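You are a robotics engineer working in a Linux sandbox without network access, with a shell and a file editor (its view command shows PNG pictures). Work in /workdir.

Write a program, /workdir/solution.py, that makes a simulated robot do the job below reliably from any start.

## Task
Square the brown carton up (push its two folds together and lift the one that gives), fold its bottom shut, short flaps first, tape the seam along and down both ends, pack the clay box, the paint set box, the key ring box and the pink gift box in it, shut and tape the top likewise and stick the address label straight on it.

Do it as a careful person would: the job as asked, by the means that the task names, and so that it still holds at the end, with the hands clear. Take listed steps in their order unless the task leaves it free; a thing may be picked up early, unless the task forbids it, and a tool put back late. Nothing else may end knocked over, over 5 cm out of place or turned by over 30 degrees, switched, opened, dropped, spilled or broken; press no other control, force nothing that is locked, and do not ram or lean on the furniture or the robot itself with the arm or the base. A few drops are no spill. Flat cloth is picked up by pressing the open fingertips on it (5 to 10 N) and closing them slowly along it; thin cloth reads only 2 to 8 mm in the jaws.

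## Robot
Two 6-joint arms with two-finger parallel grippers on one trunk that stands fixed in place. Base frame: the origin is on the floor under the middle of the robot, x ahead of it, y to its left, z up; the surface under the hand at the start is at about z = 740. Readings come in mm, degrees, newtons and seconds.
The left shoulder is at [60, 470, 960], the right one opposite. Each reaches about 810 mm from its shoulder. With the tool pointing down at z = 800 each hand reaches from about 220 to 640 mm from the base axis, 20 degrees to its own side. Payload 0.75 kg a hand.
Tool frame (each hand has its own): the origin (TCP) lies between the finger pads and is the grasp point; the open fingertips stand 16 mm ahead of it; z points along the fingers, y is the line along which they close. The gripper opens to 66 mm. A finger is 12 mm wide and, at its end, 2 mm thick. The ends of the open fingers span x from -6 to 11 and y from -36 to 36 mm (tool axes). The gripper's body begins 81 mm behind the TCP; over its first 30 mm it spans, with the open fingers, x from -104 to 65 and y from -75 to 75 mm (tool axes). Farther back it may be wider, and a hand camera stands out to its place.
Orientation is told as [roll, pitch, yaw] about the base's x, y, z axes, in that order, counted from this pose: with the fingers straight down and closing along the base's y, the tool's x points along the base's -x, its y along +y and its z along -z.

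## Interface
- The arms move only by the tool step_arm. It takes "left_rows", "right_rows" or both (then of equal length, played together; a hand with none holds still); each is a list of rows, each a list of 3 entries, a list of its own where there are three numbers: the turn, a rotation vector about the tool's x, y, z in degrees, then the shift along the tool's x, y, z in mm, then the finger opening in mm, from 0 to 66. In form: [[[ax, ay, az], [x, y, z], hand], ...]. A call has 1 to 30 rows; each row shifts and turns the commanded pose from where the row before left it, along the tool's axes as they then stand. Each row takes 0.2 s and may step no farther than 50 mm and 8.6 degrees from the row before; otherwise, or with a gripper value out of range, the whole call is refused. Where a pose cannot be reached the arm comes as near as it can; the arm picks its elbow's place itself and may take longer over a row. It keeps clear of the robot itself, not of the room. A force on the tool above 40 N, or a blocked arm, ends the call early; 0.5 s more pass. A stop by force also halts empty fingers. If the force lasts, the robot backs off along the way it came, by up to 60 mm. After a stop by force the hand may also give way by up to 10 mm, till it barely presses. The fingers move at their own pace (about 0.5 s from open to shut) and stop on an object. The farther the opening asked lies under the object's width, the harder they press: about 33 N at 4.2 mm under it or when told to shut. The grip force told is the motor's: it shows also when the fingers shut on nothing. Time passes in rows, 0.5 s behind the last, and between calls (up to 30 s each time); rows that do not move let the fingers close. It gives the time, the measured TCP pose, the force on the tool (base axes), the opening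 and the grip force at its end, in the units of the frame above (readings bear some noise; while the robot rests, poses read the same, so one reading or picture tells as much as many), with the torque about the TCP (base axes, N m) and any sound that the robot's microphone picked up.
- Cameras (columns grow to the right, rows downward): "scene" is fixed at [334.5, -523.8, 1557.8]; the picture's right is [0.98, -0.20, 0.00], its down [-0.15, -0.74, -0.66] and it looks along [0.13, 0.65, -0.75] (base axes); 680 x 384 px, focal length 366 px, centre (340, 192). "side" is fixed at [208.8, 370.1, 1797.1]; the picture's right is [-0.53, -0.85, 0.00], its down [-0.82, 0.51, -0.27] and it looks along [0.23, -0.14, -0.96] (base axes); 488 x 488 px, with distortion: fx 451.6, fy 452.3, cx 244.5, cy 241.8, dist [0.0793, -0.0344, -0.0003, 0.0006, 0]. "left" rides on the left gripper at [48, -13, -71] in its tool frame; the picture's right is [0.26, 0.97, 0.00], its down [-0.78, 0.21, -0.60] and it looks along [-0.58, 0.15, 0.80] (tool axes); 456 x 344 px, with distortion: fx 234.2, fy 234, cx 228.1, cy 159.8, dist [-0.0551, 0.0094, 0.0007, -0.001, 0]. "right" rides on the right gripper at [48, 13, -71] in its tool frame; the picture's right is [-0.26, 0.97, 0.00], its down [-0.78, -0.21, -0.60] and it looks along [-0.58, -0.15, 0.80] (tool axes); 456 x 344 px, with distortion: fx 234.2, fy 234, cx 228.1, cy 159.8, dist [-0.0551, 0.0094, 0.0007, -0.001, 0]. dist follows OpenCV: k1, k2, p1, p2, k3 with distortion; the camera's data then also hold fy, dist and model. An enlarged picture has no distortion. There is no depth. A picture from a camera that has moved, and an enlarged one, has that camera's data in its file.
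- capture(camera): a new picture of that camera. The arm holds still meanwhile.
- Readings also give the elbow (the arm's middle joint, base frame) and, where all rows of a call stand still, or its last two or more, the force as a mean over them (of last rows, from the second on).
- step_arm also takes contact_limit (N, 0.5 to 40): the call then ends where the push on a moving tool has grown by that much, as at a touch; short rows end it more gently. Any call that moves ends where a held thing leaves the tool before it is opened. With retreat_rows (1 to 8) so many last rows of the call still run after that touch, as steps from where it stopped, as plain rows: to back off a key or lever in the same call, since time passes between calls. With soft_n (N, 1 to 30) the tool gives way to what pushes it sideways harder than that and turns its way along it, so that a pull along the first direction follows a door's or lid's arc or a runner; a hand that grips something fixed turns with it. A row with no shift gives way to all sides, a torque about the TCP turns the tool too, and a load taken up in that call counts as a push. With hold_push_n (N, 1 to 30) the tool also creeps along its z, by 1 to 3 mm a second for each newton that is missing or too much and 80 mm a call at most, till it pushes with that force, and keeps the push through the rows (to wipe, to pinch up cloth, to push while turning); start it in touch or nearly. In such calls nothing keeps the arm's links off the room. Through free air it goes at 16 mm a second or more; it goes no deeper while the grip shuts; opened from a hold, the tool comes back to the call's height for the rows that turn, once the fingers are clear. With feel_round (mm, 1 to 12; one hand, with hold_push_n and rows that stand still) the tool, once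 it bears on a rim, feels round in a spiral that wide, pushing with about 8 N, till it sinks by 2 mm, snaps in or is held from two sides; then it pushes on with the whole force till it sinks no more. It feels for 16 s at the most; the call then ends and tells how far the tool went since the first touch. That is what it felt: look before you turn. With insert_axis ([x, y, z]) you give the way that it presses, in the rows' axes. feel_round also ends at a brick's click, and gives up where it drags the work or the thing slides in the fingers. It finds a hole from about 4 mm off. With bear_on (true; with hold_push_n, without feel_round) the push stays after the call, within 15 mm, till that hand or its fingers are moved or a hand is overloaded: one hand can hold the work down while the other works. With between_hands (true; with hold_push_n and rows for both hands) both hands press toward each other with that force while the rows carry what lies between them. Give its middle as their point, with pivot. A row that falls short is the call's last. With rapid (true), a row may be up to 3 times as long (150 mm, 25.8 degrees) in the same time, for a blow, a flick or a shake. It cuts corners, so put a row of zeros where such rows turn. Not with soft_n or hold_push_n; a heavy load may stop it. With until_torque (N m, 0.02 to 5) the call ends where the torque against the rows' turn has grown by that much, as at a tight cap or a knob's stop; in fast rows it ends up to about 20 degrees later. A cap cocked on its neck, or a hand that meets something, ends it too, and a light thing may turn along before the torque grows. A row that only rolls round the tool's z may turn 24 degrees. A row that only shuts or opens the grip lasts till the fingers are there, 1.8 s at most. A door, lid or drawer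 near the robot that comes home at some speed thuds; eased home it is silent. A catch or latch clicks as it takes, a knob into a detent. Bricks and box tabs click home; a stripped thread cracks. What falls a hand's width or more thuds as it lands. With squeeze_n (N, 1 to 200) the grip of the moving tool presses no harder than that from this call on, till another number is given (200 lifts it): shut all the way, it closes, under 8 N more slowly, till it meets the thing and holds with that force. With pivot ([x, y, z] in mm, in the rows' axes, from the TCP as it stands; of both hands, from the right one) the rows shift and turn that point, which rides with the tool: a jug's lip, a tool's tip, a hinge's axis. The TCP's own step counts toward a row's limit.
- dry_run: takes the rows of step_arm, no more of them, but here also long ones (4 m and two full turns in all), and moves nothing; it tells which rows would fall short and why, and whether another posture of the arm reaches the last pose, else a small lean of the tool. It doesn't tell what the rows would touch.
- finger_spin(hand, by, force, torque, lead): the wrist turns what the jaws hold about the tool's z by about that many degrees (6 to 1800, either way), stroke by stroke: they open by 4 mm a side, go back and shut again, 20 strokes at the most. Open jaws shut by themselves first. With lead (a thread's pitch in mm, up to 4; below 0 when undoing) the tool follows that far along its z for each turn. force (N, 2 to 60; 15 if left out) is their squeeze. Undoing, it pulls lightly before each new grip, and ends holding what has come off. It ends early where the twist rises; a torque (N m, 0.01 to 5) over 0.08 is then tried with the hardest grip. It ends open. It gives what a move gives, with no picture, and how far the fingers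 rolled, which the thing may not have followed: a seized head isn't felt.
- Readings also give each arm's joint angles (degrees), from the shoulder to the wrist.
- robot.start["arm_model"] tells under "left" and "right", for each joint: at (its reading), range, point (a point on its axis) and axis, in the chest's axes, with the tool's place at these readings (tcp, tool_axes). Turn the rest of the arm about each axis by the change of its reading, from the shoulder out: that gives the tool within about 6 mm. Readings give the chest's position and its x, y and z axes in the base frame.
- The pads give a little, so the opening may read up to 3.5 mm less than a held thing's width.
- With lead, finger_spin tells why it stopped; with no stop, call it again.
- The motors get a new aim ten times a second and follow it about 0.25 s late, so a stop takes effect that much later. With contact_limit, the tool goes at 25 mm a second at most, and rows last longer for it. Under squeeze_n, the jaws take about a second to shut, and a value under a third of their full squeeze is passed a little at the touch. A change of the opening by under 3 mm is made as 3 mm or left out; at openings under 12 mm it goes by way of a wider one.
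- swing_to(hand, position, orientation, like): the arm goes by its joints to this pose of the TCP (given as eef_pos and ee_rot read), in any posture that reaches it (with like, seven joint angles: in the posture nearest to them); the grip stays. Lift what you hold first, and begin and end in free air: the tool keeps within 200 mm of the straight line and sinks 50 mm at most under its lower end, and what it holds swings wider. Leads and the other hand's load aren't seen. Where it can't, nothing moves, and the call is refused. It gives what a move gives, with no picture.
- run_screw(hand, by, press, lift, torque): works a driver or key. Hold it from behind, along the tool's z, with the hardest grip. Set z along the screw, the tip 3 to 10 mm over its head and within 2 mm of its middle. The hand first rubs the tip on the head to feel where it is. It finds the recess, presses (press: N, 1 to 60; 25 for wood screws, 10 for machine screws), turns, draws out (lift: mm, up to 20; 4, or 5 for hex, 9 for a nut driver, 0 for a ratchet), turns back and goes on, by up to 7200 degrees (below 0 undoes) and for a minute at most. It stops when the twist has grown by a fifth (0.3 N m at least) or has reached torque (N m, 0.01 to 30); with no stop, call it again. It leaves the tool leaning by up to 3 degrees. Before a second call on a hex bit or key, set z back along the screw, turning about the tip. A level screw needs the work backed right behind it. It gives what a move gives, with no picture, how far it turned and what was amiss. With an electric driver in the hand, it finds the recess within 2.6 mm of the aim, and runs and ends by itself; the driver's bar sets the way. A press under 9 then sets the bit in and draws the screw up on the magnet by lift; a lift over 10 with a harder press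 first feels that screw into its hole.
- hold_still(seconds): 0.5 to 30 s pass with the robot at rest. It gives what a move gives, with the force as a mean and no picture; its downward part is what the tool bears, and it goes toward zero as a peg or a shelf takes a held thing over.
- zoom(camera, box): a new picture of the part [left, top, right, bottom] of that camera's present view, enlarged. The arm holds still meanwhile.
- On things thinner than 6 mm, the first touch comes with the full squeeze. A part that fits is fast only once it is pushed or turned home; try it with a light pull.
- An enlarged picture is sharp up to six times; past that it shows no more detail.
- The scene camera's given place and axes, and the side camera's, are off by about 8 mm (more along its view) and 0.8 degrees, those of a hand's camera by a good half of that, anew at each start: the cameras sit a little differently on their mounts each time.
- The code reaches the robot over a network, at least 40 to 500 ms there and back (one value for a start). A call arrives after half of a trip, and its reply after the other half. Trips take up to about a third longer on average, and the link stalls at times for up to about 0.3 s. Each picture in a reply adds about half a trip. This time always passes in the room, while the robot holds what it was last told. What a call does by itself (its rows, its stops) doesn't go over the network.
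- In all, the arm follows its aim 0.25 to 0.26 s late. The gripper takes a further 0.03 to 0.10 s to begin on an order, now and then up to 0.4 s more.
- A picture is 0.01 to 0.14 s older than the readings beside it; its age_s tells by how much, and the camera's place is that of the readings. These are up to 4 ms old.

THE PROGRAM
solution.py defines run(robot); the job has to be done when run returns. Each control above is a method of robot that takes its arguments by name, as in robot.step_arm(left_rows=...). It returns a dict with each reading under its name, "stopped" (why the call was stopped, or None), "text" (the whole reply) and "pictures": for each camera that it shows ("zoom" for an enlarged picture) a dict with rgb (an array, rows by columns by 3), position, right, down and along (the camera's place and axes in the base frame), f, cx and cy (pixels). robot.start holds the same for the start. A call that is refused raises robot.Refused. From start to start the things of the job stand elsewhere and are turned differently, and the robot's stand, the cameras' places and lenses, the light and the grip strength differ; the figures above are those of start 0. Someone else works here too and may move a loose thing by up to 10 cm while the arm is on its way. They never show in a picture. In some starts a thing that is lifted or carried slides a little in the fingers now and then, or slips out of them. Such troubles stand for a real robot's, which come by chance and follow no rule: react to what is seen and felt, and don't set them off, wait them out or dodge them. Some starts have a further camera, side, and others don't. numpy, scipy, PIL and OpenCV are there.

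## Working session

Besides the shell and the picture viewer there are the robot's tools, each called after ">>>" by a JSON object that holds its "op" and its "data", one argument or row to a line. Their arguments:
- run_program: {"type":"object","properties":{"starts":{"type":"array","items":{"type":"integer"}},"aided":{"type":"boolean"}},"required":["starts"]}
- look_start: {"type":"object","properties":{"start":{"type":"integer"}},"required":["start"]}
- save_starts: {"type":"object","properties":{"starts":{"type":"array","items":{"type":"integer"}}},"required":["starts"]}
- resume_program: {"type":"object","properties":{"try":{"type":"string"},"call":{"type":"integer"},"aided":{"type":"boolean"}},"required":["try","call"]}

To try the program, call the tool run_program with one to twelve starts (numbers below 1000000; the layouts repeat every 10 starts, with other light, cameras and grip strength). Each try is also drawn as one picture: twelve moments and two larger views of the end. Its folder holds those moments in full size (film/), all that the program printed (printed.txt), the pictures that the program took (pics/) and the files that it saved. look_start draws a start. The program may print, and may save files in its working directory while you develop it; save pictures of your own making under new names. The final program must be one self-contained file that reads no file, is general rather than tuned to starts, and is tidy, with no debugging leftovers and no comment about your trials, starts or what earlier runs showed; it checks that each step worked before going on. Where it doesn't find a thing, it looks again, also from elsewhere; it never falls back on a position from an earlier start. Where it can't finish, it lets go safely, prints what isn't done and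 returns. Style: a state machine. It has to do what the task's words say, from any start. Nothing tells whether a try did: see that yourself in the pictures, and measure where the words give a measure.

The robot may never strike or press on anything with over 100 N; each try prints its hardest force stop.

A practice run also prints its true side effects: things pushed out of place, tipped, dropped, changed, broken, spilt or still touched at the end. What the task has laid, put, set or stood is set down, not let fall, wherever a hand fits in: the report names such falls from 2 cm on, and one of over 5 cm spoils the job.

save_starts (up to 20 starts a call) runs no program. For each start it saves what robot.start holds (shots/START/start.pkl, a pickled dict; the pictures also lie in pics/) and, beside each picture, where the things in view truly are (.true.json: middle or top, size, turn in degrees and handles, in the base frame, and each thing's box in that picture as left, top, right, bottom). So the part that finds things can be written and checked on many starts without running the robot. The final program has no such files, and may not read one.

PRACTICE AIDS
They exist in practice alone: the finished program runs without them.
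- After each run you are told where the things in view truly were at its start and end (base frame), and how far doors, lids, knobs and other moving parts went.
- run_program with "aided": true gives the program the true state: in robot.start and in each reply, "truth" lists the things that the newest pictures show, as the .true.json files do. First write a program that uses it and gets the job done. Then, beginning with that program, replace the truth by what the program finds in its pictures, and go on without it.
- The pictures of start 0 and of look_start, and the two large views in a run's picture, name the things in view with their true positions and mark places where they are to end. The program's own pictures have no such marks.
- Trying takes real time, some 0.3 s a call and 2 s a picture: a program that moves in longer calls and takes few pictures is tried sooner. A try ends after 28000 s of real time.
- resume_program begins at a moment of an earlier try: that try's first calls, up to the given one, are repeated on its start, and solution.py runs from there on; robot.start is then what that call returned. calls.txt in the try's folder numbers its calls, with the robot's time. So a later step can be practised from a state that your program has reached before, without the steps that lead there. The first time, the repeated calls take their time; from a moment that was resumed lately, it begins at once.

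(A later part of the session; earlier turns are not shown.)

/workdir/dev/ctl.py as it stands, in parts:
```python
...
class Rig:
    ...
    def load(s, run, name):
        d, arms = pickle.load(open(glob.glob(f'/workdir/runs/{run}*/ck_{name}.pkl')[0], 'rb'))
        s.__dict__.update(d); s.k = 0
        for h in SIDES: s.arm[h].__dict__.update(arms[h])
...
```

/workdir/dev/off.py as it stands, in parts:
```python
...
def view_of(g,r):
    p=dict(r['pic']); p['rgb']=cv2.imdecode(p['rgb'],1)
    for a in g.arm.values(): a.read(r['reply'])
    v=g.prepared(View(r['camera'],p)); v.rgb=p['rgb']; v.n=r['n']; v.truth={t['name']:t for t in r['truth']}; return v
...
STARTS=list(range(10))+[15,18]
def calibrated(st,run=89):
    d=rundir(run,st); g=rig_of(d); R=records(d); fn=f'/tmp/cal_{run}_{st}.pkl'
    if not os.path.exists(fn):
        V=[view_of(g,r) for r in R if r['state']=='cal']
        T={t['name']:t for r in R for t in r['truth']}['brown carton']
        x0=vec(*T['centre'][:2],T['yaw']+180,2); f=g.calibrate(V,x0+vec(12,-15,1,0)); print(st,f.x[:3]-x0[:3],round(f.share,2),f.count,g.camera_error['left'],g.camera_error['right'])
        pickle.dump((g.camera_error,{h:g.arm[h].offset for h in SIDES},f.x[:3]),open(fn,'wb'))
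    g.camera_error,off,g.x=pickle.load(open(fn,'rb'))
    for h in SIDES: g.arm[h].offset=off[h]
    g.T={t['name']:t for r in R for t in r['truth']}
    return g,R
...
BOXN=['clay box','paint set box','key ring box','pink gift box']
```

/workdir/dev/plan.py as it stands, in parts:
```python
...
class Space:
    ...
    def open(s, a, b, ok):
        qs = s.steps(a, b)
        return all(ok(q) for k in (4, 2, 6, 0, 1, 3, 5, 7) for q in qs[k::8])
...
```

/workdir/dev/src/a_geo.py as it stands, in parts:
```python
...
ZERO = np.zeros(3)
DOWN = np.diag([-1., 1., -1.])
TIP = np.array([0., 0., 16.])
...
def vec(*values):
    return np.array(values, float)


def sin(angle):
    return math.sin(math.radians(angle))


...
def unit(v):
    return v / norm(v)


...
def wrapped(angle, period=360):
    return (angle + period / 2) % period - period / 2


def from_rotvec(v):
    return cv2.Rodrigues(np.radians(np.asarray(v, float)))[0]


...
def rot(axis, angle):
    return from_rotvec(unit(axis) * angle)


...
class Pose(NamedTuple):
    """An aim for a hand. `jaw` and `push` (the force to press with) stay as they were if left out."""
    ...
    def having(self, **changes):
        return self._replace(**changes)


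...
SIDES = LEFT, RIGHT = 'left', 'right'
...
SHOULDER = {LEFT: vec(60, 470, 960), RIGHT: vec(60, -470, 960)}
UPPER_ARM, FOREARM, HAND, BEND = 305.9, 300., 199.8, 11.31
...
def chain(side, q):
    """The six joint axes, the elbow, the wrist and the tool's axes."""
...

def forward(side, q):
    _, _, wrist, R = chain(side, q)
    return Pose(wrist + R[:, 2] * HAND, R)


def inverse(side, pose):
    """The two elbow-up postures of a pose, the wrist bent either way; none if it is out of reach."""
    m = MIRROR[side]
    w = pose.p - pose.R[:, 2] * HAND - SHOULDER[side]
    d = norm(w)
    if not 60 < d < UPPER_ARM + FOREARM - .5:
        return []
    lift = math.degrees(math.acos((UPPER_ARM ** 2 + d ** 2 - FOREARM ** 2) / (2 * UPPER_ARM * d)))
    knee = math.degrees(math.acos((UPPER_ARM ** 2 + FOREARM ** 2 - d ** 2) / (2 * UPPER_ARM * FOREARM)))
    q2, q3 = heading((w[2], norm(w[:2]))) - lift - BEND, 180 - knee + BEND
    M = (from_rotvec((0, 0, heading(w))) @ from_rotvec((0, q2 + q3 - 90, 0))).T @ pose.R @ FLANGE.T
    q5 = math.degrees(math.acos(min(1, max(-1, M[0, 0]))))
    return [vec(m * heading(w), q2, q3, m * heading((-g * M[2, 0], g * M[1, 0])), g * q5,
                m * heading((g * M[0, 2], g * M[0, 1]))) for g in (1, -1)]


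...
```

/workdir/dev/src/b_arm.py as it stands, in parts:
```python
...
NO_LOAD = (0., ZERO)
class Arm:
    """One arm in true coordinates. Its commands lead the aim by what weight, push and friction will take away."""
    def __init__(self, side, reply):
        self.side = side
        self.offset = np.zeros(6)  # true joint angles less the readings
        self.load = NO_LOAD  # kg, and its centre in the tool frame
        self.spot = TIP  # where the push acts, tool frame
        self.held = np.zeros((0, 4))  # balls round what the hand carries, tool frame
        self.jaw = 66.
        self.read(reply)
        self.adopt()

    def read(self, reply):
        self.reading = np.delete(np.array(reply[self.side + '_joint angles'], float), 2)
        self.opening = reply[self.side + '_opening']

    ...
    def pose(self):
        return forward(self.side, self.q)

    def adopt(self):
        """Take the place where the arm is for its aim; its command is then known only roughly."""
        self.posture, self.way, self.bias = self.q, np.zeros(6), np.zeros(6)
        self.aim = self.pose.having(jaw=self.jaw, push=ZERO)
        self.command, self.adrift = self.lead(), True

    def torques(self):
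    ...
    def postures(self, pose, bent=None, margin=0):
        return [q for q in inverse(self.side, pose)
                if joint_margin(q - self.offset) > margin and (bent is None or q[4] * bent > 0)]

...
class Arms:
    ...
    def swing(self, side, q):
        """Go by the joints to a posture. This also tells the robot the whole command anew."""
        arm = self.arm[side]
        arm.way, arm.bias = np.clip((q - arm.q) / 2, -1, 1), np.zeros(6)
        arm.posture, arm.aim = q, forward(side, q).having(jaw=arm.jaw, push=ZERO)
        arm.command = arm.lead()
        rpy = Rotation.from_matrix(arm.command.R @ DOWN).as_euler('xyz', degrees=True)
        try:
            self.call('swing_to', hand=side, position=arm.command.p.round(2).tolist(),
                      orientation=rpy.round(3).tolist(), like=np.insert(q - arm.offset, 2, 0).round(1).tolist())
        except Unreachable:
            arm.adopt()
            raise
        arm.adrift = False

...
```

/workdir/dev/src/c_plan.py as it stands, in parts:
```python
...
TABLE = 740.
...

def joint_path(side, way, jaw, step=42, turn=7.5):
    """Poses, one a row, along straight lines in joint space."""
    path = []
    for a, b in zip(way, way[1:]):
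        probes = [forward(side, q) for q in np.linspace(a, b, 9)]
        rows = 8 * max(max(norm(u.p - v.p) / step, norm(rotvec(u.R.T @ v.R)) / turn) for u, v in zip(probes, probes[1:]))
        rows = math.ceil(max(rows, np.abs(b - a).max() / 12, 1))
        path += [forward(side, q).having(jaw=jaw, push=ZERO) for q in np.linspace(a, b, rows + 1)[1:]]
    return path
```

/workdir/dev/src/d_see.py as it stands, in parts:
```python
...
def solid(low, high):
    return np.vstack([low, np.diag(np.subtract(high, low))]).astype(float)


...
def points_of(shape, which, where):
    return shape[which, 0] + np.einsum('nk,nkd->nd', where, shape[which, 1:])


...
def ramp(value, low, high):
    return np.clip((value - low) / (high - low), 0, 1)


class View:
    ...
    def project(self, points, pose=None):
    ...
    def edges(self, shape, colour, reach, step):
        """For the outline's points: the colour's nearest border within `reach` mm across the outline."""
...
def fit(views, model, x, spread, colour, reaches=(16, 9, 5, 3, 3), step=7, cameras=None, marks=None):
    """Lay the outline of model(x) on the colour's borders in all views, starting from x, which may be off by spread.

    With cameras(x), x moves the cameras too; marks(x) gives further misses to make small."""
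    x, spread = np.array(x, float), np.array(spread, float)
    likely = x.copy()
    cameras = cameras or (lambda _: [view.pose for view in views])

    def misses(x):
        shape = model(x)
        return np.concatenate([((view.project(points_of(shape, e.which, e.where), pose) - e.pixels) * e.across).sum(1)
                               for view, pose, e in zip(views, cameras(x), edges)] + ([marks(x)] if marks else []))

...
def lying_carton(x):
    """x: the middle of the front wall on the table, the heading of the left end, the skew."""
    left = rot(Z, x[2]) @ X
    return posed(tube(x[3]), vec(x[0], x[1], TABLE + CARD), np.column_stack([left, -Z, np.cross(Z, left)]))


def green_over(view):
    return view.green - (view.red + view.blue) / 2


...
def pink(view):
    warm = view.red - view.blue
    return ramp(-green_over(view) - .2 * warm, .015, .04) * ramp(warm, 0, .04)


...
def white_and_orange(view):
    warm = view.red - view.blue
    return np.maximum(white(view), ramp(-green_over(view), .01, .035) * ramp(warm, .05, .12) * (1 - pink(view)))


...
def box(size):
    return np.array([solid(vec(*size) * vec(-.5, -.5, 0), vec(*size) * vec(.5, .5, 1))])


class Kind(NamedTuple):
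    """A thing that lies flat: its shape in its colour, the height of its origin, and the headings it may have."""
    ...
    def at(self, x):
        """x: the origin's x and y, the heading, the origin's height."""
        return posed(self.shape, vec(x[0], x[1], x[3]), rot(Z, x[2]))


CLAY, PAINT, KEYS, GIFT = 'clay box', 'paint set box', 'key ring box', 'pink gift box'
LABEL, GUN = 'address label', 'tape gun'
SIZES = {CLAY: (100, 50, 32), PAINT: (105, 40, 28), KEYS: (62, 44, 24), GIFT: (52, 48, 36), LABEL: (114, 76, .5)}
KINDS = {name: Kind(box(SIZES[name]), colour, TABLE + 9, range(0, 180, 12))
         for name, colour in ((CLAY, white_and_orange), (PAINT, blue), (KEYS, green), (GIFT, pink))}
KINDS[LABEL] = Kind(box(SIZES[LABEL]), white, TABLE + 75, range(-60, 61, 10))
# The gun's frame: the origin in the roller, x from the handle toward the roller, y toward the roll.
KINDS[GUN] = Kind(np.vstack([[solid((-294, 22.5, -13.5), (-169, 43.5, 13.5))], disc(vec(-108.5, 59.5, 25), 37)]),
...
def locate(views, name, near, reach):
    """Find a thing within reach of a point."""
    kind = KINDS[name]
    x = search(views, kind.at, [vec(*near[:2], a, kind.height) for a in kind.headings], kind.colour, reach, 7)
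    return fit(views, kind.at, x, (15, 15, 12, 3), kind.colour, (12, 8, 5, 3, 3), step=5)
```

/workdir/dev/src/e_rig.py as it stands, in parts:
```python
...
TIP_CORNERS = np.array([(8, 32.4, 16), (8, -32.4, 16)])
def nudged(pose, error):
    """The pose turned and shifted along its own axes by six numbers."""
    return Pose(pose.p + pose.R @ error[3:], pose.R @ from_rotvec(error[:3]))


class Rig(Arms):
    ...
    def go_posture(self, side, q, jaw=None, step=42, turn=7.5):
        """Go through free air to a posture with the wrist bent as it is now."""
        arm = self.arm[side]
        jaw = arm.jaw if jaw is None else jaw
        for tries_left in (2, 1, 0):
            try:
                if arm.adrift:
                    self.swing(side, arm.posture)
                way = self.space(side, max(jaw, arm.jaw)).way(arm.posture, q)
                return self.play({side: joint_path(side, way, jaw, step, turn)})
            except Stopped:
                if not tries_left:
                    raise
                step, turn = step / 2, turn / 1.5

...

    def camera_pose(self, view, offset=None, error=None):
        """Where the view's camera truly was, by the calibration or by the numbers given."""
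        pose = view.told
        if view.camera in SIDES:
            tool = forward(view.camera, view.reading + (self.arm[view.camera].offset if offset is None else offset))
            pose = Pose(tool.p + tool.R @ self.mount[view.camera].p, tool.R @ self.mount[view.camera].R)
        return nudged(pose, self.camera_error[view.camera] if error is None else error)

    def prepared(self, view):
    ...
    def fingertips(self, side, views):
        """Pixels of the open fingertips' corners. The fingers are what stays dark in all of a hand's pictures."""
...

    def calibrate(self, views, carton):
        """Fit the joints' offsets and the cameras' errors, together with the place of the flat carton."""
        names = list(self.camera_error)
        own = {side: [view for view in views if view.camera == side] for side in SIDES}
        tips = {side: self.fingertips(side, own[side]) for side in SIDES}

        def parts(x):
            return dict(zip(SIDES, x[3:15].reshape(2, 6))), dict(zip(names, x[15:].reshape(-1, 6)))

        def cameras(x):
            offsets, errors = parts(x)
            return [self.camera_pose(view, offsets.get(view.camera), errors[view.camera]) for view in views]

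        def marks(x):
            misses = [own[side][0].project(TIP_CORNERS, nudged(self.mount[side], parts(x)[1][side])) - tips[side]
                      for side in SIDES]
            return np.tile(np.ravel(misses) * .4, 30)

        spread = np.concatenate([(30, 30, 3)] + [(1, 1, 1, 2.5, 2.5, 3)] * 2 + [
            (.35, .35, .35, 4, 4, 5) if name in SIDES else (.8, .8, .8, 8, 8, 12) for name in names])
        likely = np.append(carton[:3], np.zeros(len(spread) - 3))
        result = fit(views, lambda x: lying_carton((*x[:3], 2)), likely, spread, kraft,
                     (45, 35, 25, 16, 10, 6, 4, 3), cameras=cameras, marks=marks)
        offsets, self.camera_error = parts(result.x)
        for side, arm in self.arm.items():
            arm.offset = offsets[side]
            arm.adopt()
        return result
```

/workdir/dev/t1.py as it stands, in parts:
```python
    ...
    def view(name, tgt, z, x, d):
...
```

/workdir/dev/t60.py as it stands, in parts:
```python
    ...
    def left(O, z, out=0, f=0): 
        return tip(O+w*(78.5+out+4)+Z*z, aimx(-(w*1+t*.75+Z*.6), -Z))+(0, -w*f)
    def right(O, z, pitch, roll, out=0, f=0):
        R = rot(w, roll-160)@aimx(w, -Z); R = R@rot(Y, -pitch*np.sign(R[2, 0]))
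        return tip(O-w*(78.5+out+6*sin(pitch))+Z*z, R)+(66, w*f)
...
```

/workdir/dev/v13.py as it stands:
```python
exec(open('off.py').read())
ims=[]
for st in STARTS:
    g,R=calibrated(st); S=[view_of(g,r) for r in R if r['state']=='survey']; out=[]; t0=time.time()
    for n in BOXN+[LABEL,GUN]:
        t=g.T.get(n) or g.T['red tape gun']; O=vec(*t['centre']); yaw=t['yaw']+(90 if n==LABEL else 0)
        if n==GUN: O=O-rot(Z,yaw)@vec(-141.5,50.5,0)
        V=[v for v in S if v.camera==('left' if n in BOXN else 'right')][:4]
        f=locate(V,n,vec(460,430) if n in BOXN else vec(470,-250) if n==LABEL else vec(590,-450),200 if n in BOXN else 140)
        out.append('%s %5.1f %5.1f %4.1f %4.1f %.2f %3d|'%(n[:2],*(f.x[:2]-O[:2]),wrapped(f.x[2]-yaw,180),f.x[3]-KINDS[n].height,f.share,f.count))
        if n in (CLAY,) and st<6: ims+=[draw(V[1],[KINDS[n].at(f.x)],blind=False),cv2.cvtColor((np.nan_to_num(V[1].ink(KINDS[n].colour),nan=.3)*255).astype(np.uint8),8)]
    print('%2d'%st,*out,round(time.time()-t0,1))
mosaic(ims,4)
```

View /workdir/pics/m.png

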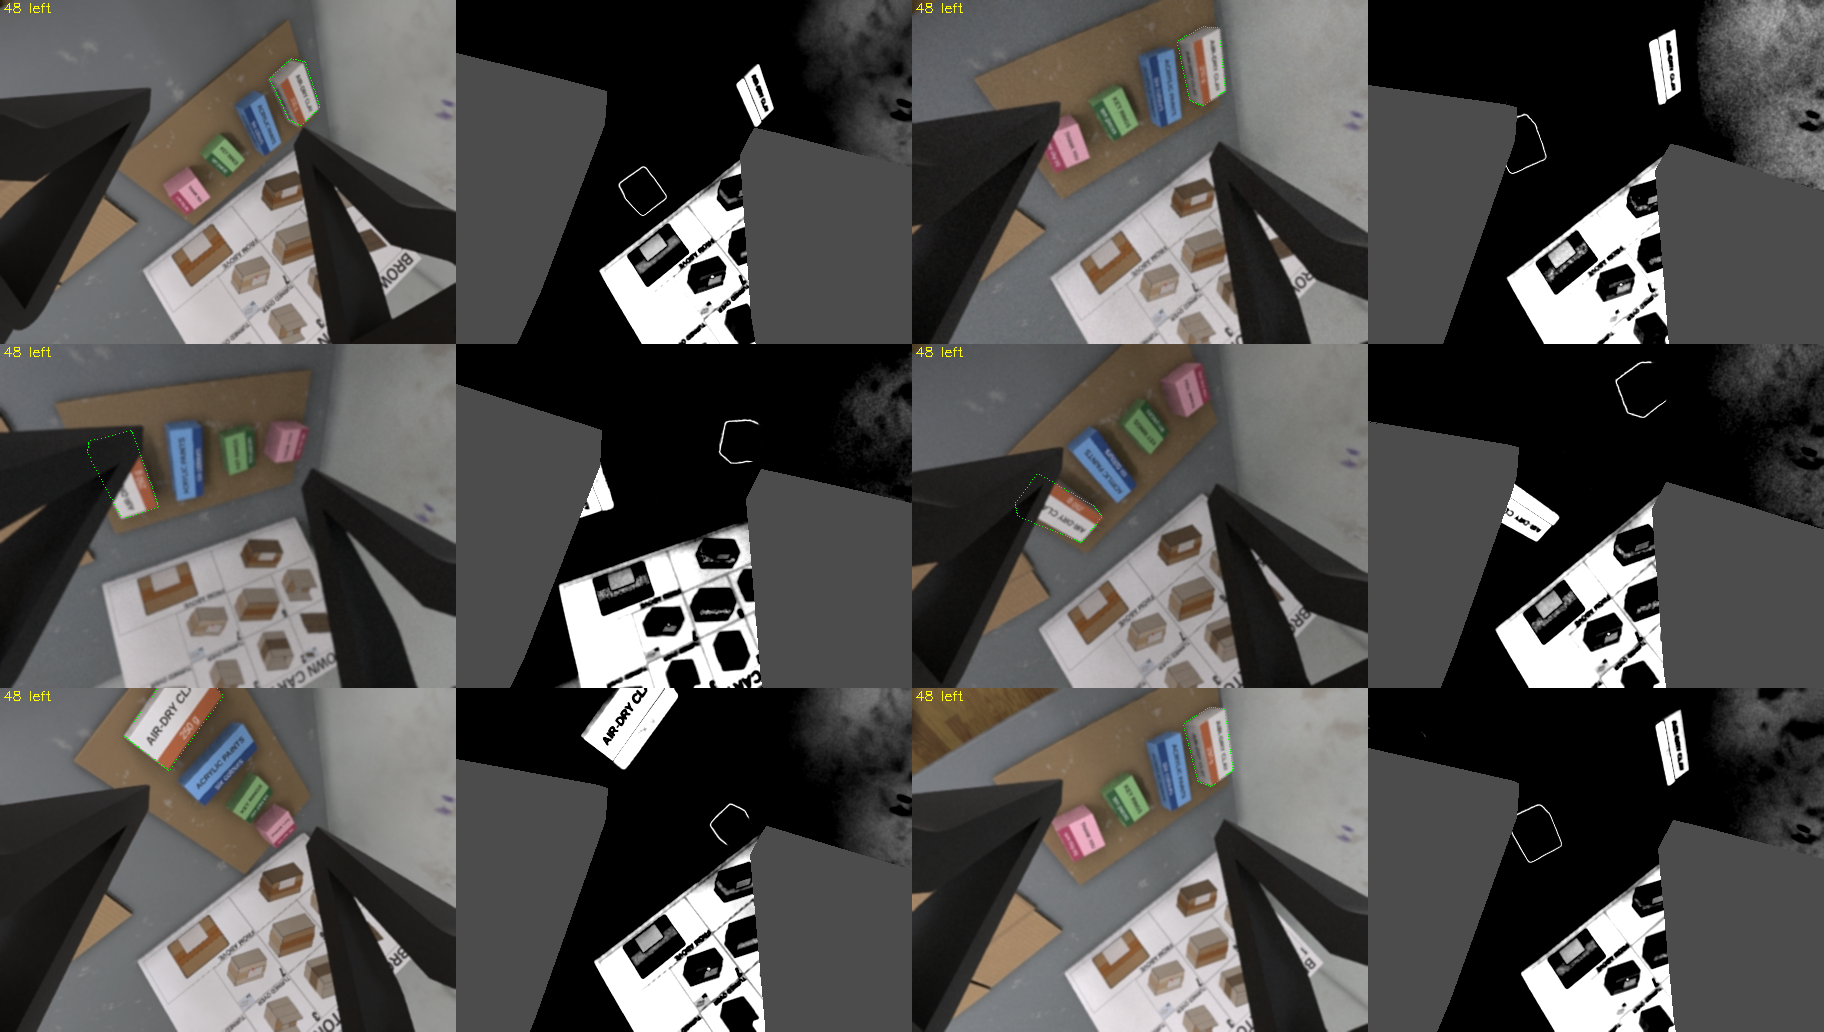

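```bash
cd /workdir/dev; python3 - <<'EOF'
s=open('/workdir/dev/src/d_see.py').read()
s=s.replace("GIFT: (52, 48, 36)","GIFT: (50, 50, 36)")
s=s.replace("""KINDS = {name: Kind(box(SIZES[name]), colour, TABLE + 9, range(0, 180, 12))
         for name, colour in ((CLAY, white_and_orange), (PAINT, blue), (KEYS, green), (GIFT, pink))}
""","""KINDS = {name: Kind(box(SIZES[name]), colour, TABLE + 9, range(0, 180, 12))
         for name, colour in ((PAINT, blue), (KEYS, green), (GIFT, pink))}
KINDS[CLAY] = Kind(np.array([solid((-50, -25, 31), (50, 25, 32))]), white_and_orange, TABLE + 9, range(0, 180, 12))
""")
s=s.replace("ramp(-green_over(view), .01, .035) * ramp(warm, .05, .12) * (1 - pink(view))","ramp(-green_over(view), .01, .035) * ramp(warm, .17, .22) * (1 - pink(view))")
open('/workdir/dev/src/d_see.py','w').write(s)
EOF
cat > v14.py <<'EOF'
exec(open('off.py').read())
def torq(side,q):
    a=Arm.__new__(Arm); a.side=side; a.posture=q; a.load=NO_LOAD; a.spot=TIP; a.aim=Pose(ZERO,DOWN,66,ZERO); return a.torques()
data={}
for st in STARTS:
    g,R=calibrated(st); obs=[]
    V=[view_of(g,r) for r in R if r['state']=='cal' and r['camera'] in SIDES]; S=[view_of(g,r) for r in R if r['state']=='survey' and r['camera'] in SIDES]
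    T=g.T['brown carton']; x0=vec(*T['centre'][:2],T['yaw']+180,2)
    for v in V+S:
        e=v.edges(lying_carton((*g.x,2)),kraft,3,7)
        if v in V: obs.append((v,'carton',e,points_of(lying_carton(x0),e.which,e.where)))
    for n in [PAINT,KEYS,LABEL,GUN]:
        t=g.T.get(n) or g.T['red tape gun']; O=vec(*t['centre']); yaw=t['yaw']+(90 if n==LABEL else 0)
        if n==GUN: O=O-rot(Z,yaw)@vec(-141.5,50.5,0)
        W=[v for v in S if v.camera==('left' if n in BOXN else 'right')][:4]; f=locate(W,n,O,28)
        for v in W:
            e=v.edges(KINDS[n].at(f.x),KINDS[n].colour,3,5); obs.append((v,n,e,points_of(KINDS[n].at((*O[:2],f.x[2]+wrapped(yaw-f.x[2],180),KINDS[n].height)),e.which,e.where)))
    last={}
    for v in V+S:
        v.tq=torq(v.camera,v.reading); v.dir=np.sign(v.reading-last.get(v.camera,v.reading)); last[v.camera]=v.reading
        for k in ('light','red','green','blue','blind','inks','rgb'): delattr(v,k)
    g.robot=None; g.fixed=None; g.reply=None
    data[st]=(g,obs)
pickle.dump(data,open('/tmp/cal2.pkl','wb'))
EOF
python3 v14.py
cat > v15.py <<'EOF'
exec(open('off.py').read())
data=pickle.load(open('/tmp/cal2.pkl','rb')); D=pickle.load(open('/tmp/tips.pkl','rb'))
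G=dict(shift=(3,)*3,tilt=(.3,)*2,len=(2,)*3,flex=(.1,.2,.5,.5),gain=(.7,)*6,back=(.2,)*6,tool=(3,3))
def cam(g,v,off,err,N):
    h=v.camera; z=lambda k:N.get(k,np.zeros(len(G[k])))
    q=v.reading+off+vec(0,*z('flex'),0)*v.tq+z('gain')*np.sin(np.radians(v.reading-vec(40,0,100,0,60,0)))+z('back')*v.dir
    _,e,w,R=chain(h,q); L=z('len'); p=w+R[:,2]*(HAND+L[2])+unit(e-SHOULDER[h])*L[0]+unit(w-e)*L[1]+R[:,:2]@z('tool')
    T=from_rotvec((*z('tilt'),0)); p=SHOULDER[h]+T@(p-SHOULDER[h])+z('shift'); R=T@R
    return nudged(Pose(p+R@g.mount[h].p,R@g.mount[h].R),err)
def solve(st,h,extra):
    g,obs=data[st]; obs=[o for o in obs if o[0].camera==h]
    sp=np.concatenate([(1,1,1,2.5,2.5,3),(.35,.35,.35,4,4,5),(1.5,1.5)]+[G[k] for k in extra])
    def res(u):
        y=u*sp; N={}; i=14
        for k in extra: N[k]=y[i:i+len(G[k])]; i+=len(G[k])
        m=np.concatenate([((v.project(P+(vec(*y[12:14],0) if n==GUN else 0),cam(g,v,y[:6],y[6:12],N))-e.pixels)*e.across).sum(1) for v,n,e,P in obs]); res.m=m; res.N=N
        return np.concatenate([np.arcsinh(m/.6)*.6/1.8,u,(obs[0][0].project(TIP_CORNERS,nudged(g.mount[h],y[6:12]))-D[st,h]['C'][[2,5]]).ravel()/.8])
    u=np.zeros(len(sp)); u[:12]=np.append(g.arm[h].offset,g.camera_error[h])/sp[:12]
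    for it in range(7):
        r=res(u); J=np.column_stack([(res(u+e*1e-4)-r)/1e-4 for e in np.eye(len(u))]); u=u-np.linalg.lstsq(J,r,rcond=None)[0]*.8
    r=res(u); return u*sp,r@r
for extra in ([],['shift'],['tilt'],['len'],['flex'],['gain'],['back'],['shift','tilt'],['shift','len'],['shift','gain'],['shift','flex'],['shift','tilt','len'],list(G)):
    S=[solve(st,h,extra) for st in (0,1,5,7,8,9) for h in SIDES]; print(extra,[round(s[1]) for s in S],round(sum(s[1] for s in S)))
    if len(extra)==1: print('    mean',np.mean([s[0][14:] for s in S],0),'sd',np.std([s[0][14:] for s in S],0))
EOF
time python3 v15.py
```

```text
[] [218, 568, 208, 261, 385, 438, 186, 549, 226, 679, 361, 299] 4379
['shift'] [199, 194, 157, 210, 153, 221, 164, 954, 174, 223, 145, 200] 2996
    mean [-3.42  0.13 -0.83] sd [5.2  1.73 1.96]
['tilt'] [186, 408, 158, 257, 321, 279, 181, 428, 215, 521, 250, 248] 3453
    mean [-0.07  0.44] sd [0.23 0.67]
['len'] [207, 355, 191, 201, 256, 365, 163, 295, 196, 496, 265, 262] 3252
    mean [-2.7  -1.35 -1.56] sd [2.8  2.19 1.22]
['flex'] [206, 427, 181, 229, 269, 369, 170, 347, 215, 544, 265, 249] 3470
    mean [0.04 0.07 0.26 0.11] sd [0.05 0.2  0.51 0.17]
['gain'] [197, 268, 168, 211, 198, 274, 166, 233, 190, 353, 200, 233] 2690
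    mean [ 0.22  0.05 -0.16 -0.13 -0.05 -0.13] sd [0.38 0.29 0.2  0.19 0.12 0.2 ]
['back'] [193, 545, 195, 244, 368, 409, 180, 499, 205, 658, 330, 291] 4118
    mean [ 0.01 -0.01 -0.02 -0.05 -0.03 -0.  ] sd [0.08 0.06 0.05 0.09 0.06 0.09]
['shift', 'tilt'] [142, 185, 141, 190, 146, 165, 151, 1221, 174, 211, 133, 191] 3050
['shift', 'len'] [179, 181, 156, 194, 149, 216, 337, 2043, 166, 215, 142, 185] 4162
['shift', 'gain'] [176, 170, 151, 200, 151, 210, 709, 2035, 167, 217, 139, 184] 4508
['shift', 'flex'] [176, 177, 154, 204, 150, 206, 710, 1191, 174, 218, 136, 190] 3685
['shift', 'tilt', 'len'] [129, 170, 140, 177, 143, 160, 856, 2304, 166, 205, 131, 178] 4759
['shift', 'tilt', 'len', 'flex', 'gain', 'back', 'tool'] [117, 143, 123, 151, 132, 139, 2537, 3097, 445, 2527, 112, 144] 9667
real	0m47.725s
user	1m34.596s
sys	0m0.048s
```

```bash
cd /workdir/dev; python3 - <<'EOF'
def sub(f,*pairs):
    s=open('src/'+f).read()
    for a,b in pairs:
        assert a in s,(f,a); s=s.replace(a,b)
    open('src/'+f,'w').write(s)
sub('a_geo.py',('''def inverse(side, pose):''','''def seated(side, pose, seat, back=False):
    """The pose as it comes out with the arm's base turned and shifted by six numbers, or the way back from that."""
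    R, shoulder = from_rotvec(seat[:3]), SHOULDER[side]
    if back:
        return pose.having(p=shoulder + R.T @ (pose.p - shoulder - seat[3:]), R=R.T @ pose.R)
    return pose.having(p=shoulder + seat[3:] + R @ (pose.p - shoulder), R=R @ pose.R)


def inverse(side, pose):'''))
sub('b_arm.py',('''        self.load = NO_LOAD  # kg''','''        self.seat = np.zeros(6)  # how far its base is turned and shifted
        self.load = NO_LOAD  # kg'''),
('''        return forward(self.side, self.q)

''','''        return self.at(self.q)

    def at(self, q):
        return seated(self.side, forward(self.side, q), self.seat)

'''),
('''for q in inverse(self.side, pose)
''','''for q in inverse(self.side, seated(self.side, pose, self.seat, back=True))
'''),
('q, forward(side, q).having(jaw=arm.jaw','q, arm.at(q).having(jaw=arm.jaw'))
sub('c_plan.py',('def joint_path(side, way','def joint_path(arm, way'),('forward(side, q)','arm.at(q)'))
sub('e_rig.py',('joint_path(side, way','joint_path(arm, way'),
('''    def camera_pose(self, view, offset=None, error=None):
        """Where the view's camera truly was, by the calibration or by the numbers given."""
        pose = view.told
        if view.camera in SIDES:
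            tool = forward(view.camera, view.reading + (self.arm[view.camera].offset if offset is None else offset))
            pose = Pose(tool.p + tool.R @ self.mount[view.camera].p, tool.R @ self.mount[view.camera].R)
        return nudged(pose, self.camera_error[view.camera] if error is None else error)
''','''    def camera_pose(self, view):
        """Where the view's camera truly was."""
        pose = view.told
        if view.camera in SIDES:
            arm, mount = self.arm[view.camera], self.mount[view.camera]
            tool = arm.at(view.reading + arm.offset)
            pose = Pose(tool.p + tool.R @ mount.p, tool.R @ mount.R)
        return nudged(pose, self.camera_error[view.camera])
'''))
s=open('src/e_rig.py').read()
s=s[:s.index('    def calibrate(')]+'''    def calibrate(self, views, carton):
        """Fit the errors of the arms and the cameras, together with the place of the flat carton."""
        own = {side: [view for view in views if view.camera == side] for side in SIDES}
        tips = {side: self.fingertips(side, own[side]) for side in SIDES}

        def cameras(x):
            self.left.offset, self.left.seat, self.right.offset, self.right.seat, *errors = x[3:].reshape(-1, 6)
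            self.camera_error = dict(zip(self.camera_error, errors))
            return [self.camera_pose(view) for view in views]

        def marks():
            misses = [own[side][0].project(TIP_CORNERS, nudged(self.mount[side], self.camera_error[side])) - tips[side]
                      for side in SIDES]
            return np.tile(np.ravel(misses) * .4, 30)

        spread = np.concatenate([(30, 30, 3)] + [(1, 1, 1, 2.5, 2.5, 3), (.4, .4, .01, 5, 4, 3)] * 2 + [
            (.35, .35, .35, 4, 4, 5) if name in SIDES else (.8, .8, .8, 8, 8, 12) for name in self.camera_error])
        result = fit(views, lambda x: lying_carton((*x[:3], 2)), np.append(carton[:3], np.zeros(len(spread) - 3)),
                     spread, kraft, (45, 35, 25, 16, 10, 6, 4, 3), cameras=cameras, marks=marks)
        for arm in self.arm.values():
            arm.adopt()
        return result


'''
open('src/e_rig.py','w').write(s)
sub('d_see.py',('marks(x) gives','marks() then gives'),('[marks(x)]','[marks()]'))
s=open('off.py').read()
s=s.replace("{h:g.arm[h].offset for h in SIDES}","{h:(g.arm[h].offset,g.arm[h].seat) for h in SIDES}").replace("g.arm[h].offset=off[h]","g.arm[h].offset,g.arm[h].seat=off[h]").replace("g.camera_error['left'],g.camera_error['right'])","g.left.seat,g.right.seat)")
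open('off.py','w').write(s)
EOF
rm /tmp/cal_89*; time python3 v13.py
```

```text
0 [-0.17 -0.61  0.1 ] 0.97 2914 [-0.62  0.17  0.    0.35  3.81 -0.8 ] [ 0.04  0.18  0.   -5.53 -2.5  -2.59]
 0 cl  -1.0   0.9 -0.3 -1.0 0.79  84| pa  -1.2   1.4 -0.3 -1.6 0.92 124| ke  -3.0   1.5  0.0  1.1 0.89  89| pi  -1.3   0.7  0.0  0.3 0.76  70| ad   1.7  -1.2  0.3 -1.8 1.00 430| ta   5.9   1.4  0.4 -2.3 0.95 336| 3.7
1 [0.   2.51 0.07] 0.98 3041 [-0.03  0.37 -0.   -2.03  0.96 -1.17] [ 0.35 -0.25 -0.   -1.75 -1.13 -0.25]
 1 cl   0.5   4.0 -0.3 -2.0 0.86  91| pa   0.0   3.1 -0.1 -1.2 0.99 136| ke  -0.6   2.2 -0.2  0.8 0.78  76| pi  -1.4   2.7 89.6  0.8 0.66  57| ad   0.6   1.3  0.2 -2.4 1.00 434| ta   4.0   3.8  0.4 -2.7 0.93 327| 3.8
2 [ 3.96 -0.53 -0.2 ] 0.96 2769 [-0.15  0.25 -0.   -2.25 -0.06 -0.98] [ 0.36  0.24 -0.    0.59  0.62 -0.69]
 2 cl   2.8   1.0  0.6 -0.1 0.99  83| pa   2.7  -0.1 -0.2  0.4 0.92 127| ke   2.1  -1.4 -0.2  1.1 0.88  86| pi   2.9   0.2 89.4 -0.6 0.98 100| ad   1.9  -1.9 -0.4 -1.9 0.99 424| ta   5.1   0.4  0.7 -4.0 0.91 283| 3.8
3 [-2.03  1.22  0.53] 0.92 2806 [ 0.06  0.17  0.    1.11  0.94 -1.08] [ 0.17 -0.11  0.   -2.72  1.86 -3.11]
 3 cl  -1.3   1.0  0.4 -0.8 1.00  98| pa  -1.7   0.1  0.0  1.0 0.96 134| ke  -2.1  -0.2 -0.6  2.6 0.96  94| pi  -1.4   0.3 88.7  0.7 0.88  93| ad  -3.1  -0.3  0.4 -3.5 0.99 326| ta   1.7   2.4  0.8 -3.3 0.94 306| 3.8
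4 [ 0.36 -1.22 -0.15] 0.98 3059 [-0.28 -0.3   0.   -2.72  2.38 -0.06] [ 0.05  0.09  0.   -1.09  0.4  -0.55]
 4 cl   1.3  -0.1  0.2  0.2 0.98 119| pa   0.9  -0.3  0.3 -1.7 0.96 127| ke  -0.2  -1.7  0.4  0.2 0.92 100| pi   1.7  -2.0 88.7  0.1 0.93 105| ad  -0.2  -2.0  0.0 -2.5 0.99 434| ta   3.8  -0.2  0.1 -2.7 0.94 328| 3.7
5 [ 1.74 -3.77 -0.21] 0.97 2766 [-0.22 -0.1  -0.   -2.87  0.36 -1.55] [-0.17 -0.13  0.    1.32  1.29 -0.47]
 5 cl   5.2  -4.5 -2.2 -1.4 0.66  66| pa   3.8  -3.3  0.2 -1.0 0.99 136| ke   2.9  -3.5  0.6  1.4 0.69  83| pi   1.9  -3.5  0.3  1.1 0.71  65| ad   0.1  -4.5 -0.2 -2.1 0.99 393| ta   2.5  -3.1  0.1 -2.8 0.94 327| 3.8
6 [-2.15  1.59 -0.05] 0.94 2872 [ 0.01 -0.19  0.   -0.39  2.11 -2.05] [ 0.41  0.52  0.   -0.57  0.46 -3.08]
 6 cl  -3.6   3.3  0.2 -2.0 1.00  98| pa  -3.0   3.1 -0.4 -0.3 0.97 133| ke  -3.5   1.3 -0.2  1.7 0.89  81| pi  -3.0   2.8 -1.0  0.3 0.88  87| ad  -1.7   0.9  0.1 -2.9 0.99 416| ta   2.6   2.6  0.3 -3.5 0.95 307| 3.7
7 [ 5.72  0.66 -0.05] 0.94 2777 [-0.05 -0.4   0.    1.47  1.46 -2.53] [ 0.42  0.24 -0.   -3.19 -1.31 -0.14]
 7 cl   4.6   1.3  0.2 -3.1 0.96 176| pa   4.0   1.9  0.3 -0.5 0.94 141| ke   2.6   1.9  0.6  1.2 0.95  94| pi   4.7  -1.1  0.5 -0.7 0.73  51| ad   5.0  -0.5  0.0 -2.2 1.00 423| ta   9.0   1.0  0.4 -2.7 0.95 331| 3.4
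8 [6.52 1.86 0.18] 0.93 2734 [ 0.03  0.01 -0.    0.35 -2.69 -2.77] [ 0.16  0.24  0.   -3.55  2.18 -4.04]
 8 cl 260.4 243.4 29.1  0.4 0.23  37| pa   3.8   3.0  0.1  0.5 0.96 128| ke   2.5   1.2 -0.7  1.4 0.82  99| pi   2.5   2.4  0.1 -0.5 0.99  93| ad   8.1   2.4  0.2 -2.8 0.99 304| ta  11.5   3.8  0.2 -2.8 0.97 291| 3.6
9 [ 0.88  0.48 -0.  ] 0.95 2865 [-0.25 -0.04  0.   -3.88  3.23 -3.65] [ 0.55 -0.04 -0.    3.7  -2.17 -1.23]
 9 cl   2.4   1.3 -0.3 -0.3 0.98 143| pa   2.0   2.1 -0.4 -0.3 0.95 124| ke   0.7   1.5 -0.4  1.0 0.93  91| pi   1.9   0.7  0.9 -0.0 0.95 104| ad   1.0  -0.3  0.2 -3.3 0.95 405| ta   4.2   1.8  0.3 -3.3 0.92 305| 3.4
15 [ 2.67 -3.8  -0.4 ] 0.97 2867 [-0.26 -0.06 -0.   -2.69  0.56 -0.29] [-0.12 -0.18  0.    1.22  0.94 -0.38]
15 cl   5.5  -3.9 -1.7 -1.0 0.77  84| pa   4.6  -3.9  0.0 -1.5 0.99 136| ke   3.6  -2.9 -0.2  1.4 0.83  96| pi   2.6  -3.4  2.1  0.4 0.77  62| ad   0.4  -4.8 -0.2 -2.3 0.99 396| ta   3.4  -3.6 -0.1 -1.9 0.94 324| 3.6
18 [1.05 3.78 0.17] 0.87 2281 [ 0.33  0.07 -0.   -1.15  0.72 -1.33] [ 0.12  0.22  0.   -5.39 -0.32 -2.55]
18 cl   1.0   6.2 -0.8  2.4 0.98 115| pa   1.8   3.7  0.2  3.4 0.91 124| ke   0.4   3.5  0.5  2.3 0.96  94| pi  -0.1   3.4 -1.5  1.0 0.94  90| ad   6.2   3.3  0.5 -3.1 0.99 348| ta  11.1   5.8  0.7 -2.3 0.90 269| 3.5
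real	1m26.184s
user	1m36.267s
sys	0m0.412s
```

```bash
cd /workdir/dev
for f in t10 t13 t16 t17 fold; do echo "#### $f"; cat $f.py; done; grep -n "def at\b\|def frame\|def Rz\|def A\b" -A6 base.py ctl.py geo.py | head -50
```

```text
#### t10
def run(robot):
    g = begin(robot); C = A(430, 40, 800)
    # slide the carton toward the robot and to the left with two fingertips
    R0 = DOWN
    g.swing('left', *tip(A(430, 130, 800), R0)); g.swing('right', *tip(A(430, -80, 800), R0))
    g.move2([tip(A(430, 130, 747), R0)], [tip(A(430, -80, 750), R0)], step=8); g.rep('press')
    g.move2([tip(A(380, 190, 747), R0)], [tip(A(380, -20, 750), R0)], step=8); g.rep('slid')
    g.move2([tip(A(380, 190, 820), R0)], [tip(A(380, -20, 820), R0)], step=12)
    g.snap('slid', C, 520); g.ang()
    c = g.truth['brown carton']; G = rot(Z, c['yaw']+90); O = A(*c['centre'][:2], 0)
    RL = G@rot(X, -15)@DOWN; RR = G@rot(X, 15)@DOWN
    L = lambda y, z: at(O+G@A(0, y, z), RL, (0, 33, 16))
    Rr = lambda y, z: at(O+G@A(0, y, z), RR, (0, -33, 16))
    g.move2([L(116, 800), L(116, 755)], [Rr(-266, 800), Rr(-266, 755)], step=12)
    g.move2([L(116, 740)], [Rr(-266, 747.5)], step=4); g.rep('down')
    g.snap('down', C, 520); g.ang()
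    g.save('touch'); g.O, g.G = O, G
    for d in (8, 16, 24, 32, 40):
        ok = g.move2([L(116-d, 740+d*.05)], [Rr(-266+d, 747.5+d*.15)], step=3); g.rep(f'd{d}')
        g.snap(f'd{d}', C, 520); g.ang()
        if not ok or abs(g.truth['brown carton back wall']['now']) < 170: break
    g.snap('r', cam='right'); g.snap('l', cam='left')
#### t13
def run(robot):
    g = begin(robot, '018', 'touch'); C = A(420, 60, 820)
    c = g.truth['brown carton']; G = rot(Z, c['yaw']+90); O = A(*c['centre'][:2], 0)
    L = lambda y, z, x=0, t=28: at(O+G@A(x, y, z), G@rot(X, -t)@DOWN, (0, -2, 16))+(0,)
    Rr = lambda y, z, x=0, t=15: at(O+G@A(x, y, z), G@rot(X, t)@DOWN, (0, -33, 16))
    def look(n): g.rep(n); g.snap(n, C, 600); g.ang()
    g.move('left', (g.goal('left')[0]+Z*30,), L(118, 775), L(118, 743), step=8)
    g.move2([L(116-8, 742.5)], [Rr(-266+8, 748.5)], step=3)
    g.move2([L(116-26, 743, -5)], [Rr(-266+26, 753, -6)], step=3); look('squeeze')
    def both(th):
        t = math.radians(th); sq = np.interp(th, [2, 15, 35, 60, 90], [26, 26, 18, 10, 6]); sh = -np.interp(th, [15, 90], [0, 60])
        r = 150-np.interp(th, [10, 45], [0, 16])
        return (L(110-sq+sh, 743+sq*.08, -sq*.3, t=np.interp(th, [40, 90], [28, 44])),
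                Rr(-110-r*math.cos(t)-3*math.sin(t)+sq+sh, 744+r*math.sin(t)+sq*.3, -sq*.4, t=np.interp(th, [8, 45, 90, 140], [15, 40, 45, 25])))
    for a, b in ((2, 15), (15, 35), (35, 60), (60, 90)):
        w = [both(t) for t in np.linspace(a, b, 11)[1:]]
        g.move2([x[0] for x in w], [x[1] for x in w], n=1); look(f'th{b}')
    g.save('sq')
    w = [both(t) for t in np.linspace(90, 104, 7)[1:]]
    g.move2([(x[0][0]+A(0, 3*i, 0), x[0][1]) for i, x in enumerate(w)], [x[1] for x in w], n=1); look('th104')
    g.move('left', (g.goal('left')[0]+A(0, 60, 70),), (g.goal('left')[0]+A(0, 140, 130),), step=12); look('leftoff')
    g.save('off')
    g.move('right', *[both(t)[1] for t in np.arange(108, 131, 4)], step=12); look('th130')
    g.move('right', *[both(t)[1] for t in np.arange(126, 70, -4)], step=12); look('back')
#### t16
def run(robot):
    g = begin(robot, '021', 'off'); C = A(400, 100, 820)
    def look(n): g.rep(n, 'right'); g.snap(n, C, 600); g.ang(); g.log(g.truth['brown carton left wall'].get('now'), g.truth['brown carton right wall'].get('now'))
    g.swing('left', A(300, 480, 1050), DOWN)
    def corner(th, dz=0, out=3, r=146):
        c = g.truth['brown carton']; G = rot(Z, c['yaw']+90); O = A(*c['centre'][:2], 0)
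        t = math.radians(th); P = A(-6, -110-r*math.cos(t)-out*math.sin(t), 743.5+r*math.sin(t)-out*math.cos(t)+dz)
        return at(O+G@P, G@rot(X, 45)@DOWN, (0, -33, 16))+(66,)
    g.move('right', *[corner(t, np.interp(t, [104, 130, 150], [-12, -10, -6])) for t in np.linspace(106, 132, 7)], step=15); look('132')
    g.move('right', *[corner(t, -2) for t in np.linspace(128, 100, 8)], step=15); look('100')
    g.save('b100')
    for i in range(5):
        p, R = g.goal('right'); g.move('right', (p+A(0, -10, 3),), step=3); look('out')
    p, R = g.goal('right'); g.move('right', (p+A(0, -40, 50),), step=10); look('free')
    g.call('hold_still', seconds=15); look('later')
    g.save('free')
#### t17
def run(robot):
    g = begin(robot, '027', 'free'); C = A(400, 60, 860)
    def look(n): g.rep(n, 'left'); g.snap(n, C, 620); g.ang()
    c = g.truth['brown carton']; G = rot(Z, c['yaw']+90); b = g.truth['brown carton back wall']
    P = A(*b['centre'])+G@A(-47, 0, 0)
    R0 = G@aimx(X, Y); R1 = rot(Y, 8)@R0
    g.swing('right', A(300, -350, 1050), DOWN)
    g.swing('left', P-G@X*110+Z*100, R0, like=A(60, 0, 120, 80, 90, 0))
    g.move('left', tip(P-G@X*95+Z*5, R1)+(40,), tip(P, R1), tip(P, rot(Y, 5)@R0), step=12); look('in')
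    g.grip('left', 0); look('shut')
    g.move('left', tip(P+A(-10, 20, 30), rot(Y, 5)@R0), step=8); look('lift')
    g.move('left', tip(A(400, 80, 980), rot(Y, 45)@R0), step=12, turn=4); look('45')
    g.move('left', tip(A(455, 80, 945), rot(Y, 90)@R0), step=12, turn=4); look('90')
    g.move('left', tip(A(455, 80, 912), rot(Y, 90)@R0), step=4); look('down')
    g.grip('left', 24); look('open')
    g.move('left', tip(A(455, 80, 945), rot(Y, 90)@R0), tip(A(455, 100, 1010), rot(X, -25)@rot(Y, 90)@R0), step=10); look('free')
    g.snap('s', C, 500, cam='side'); g.ang(); g.tr('carton')
    g.save('stand')
#### fold
def sin(d): return math.sin(math.radians(d))
def cos(d): return math.cos(math.radians(d))
def push_pose(H, n, al, r, t, flip=1, out=0, side=0):
    """closed fingertips on a flap hinged at H with outward normal n"""
    e = np.cross(Z, n); R = aimx(-n*sin(t)-Z*cos(t), flip*e)
    d = out+3.5+2*abs(sin(90-t-al))
    return at(H+n*(d*cos(al)-r*sin(al))+Z*(r*cos(al)+d*sin(al))+e*side, R, (0, 0, 16))+(0,)
def fork_pose(H, n, w, al, r=45, out=0, side=0, t=65, psi=35):
    """open jaws: inner tip on the end flap, outer pad on the long flap at side w"""
    f = -n*cos(psi)-w*sin(psi); R = aimx(f*sin(t)-Z*cos(t), -Z)
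    s = np.sign(R[:, 1]@w); d = out+3.5+6*abs(sin(90-t-al))
    return at(H+n*(d*cos(al)-r*sin(al))+Z*(r*cos(al)+d*sin(al))+w*(78.5-66*cos(psi)+side), R, (0, -s*33, 16))+(66,)
def frame(g):
    """standing carton from truth: centre on the table, unit vector toward the 'left' end, unit vector toward the back wall"""
    c = g.truth['brown carton']; e = rot(Z, c['yaw']+180)@X; w = np.cross(e, Z)
    return A(*c['centre'][:2], 0)+w*76.75, e, w
def two_pose(H, n, al, r, t, out=0, side=0, flip=1):
    """open jaws, both tips on the flap"""
    R = aimx(-n*sin(t)-Z*cos(t), -flip*(n*cos(t)-Z*sin(t))); d = out+3.5+6*abs(sin(90-t-al))
    return at(H+n*(d*cos(al)-r*sin(al))+Z*(r*cos(al)+d*sin(al))+np.cross(Z, n)*side, R, (0, 0, 16))+(66,)
def straddle(H, n, c, depth, jaw, flip=1, roll=12, side=0):
    """jaws astride the end wall hinged at H; their middle lies c inside it"""
    R = aim(-Z, flip*n); R = R@rot(Y, roll)
    return at(H-n*c-Z*depth+np.cross(Z, n)*side, R, (0, 0, 16))+(jaw,)
geo.py:29:def at(P, R, local):
geo.py-30-    return (np.asarray(P, float)-R@np.asarray(local, float), R)
geo.py-31-def arm_cloud(h, q):
geo.py-32-    p, R, el, wr = fk(h, q, True)
geo.py-33-    return np.linspace(wr, el, 8)
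geo.py-34-def best_pose(h, point, local, jaw, blocks, want, spread=60, skip=30, rolls=range(0, 360, 15), pen=0.1):
geo.py-35-    res = []
```

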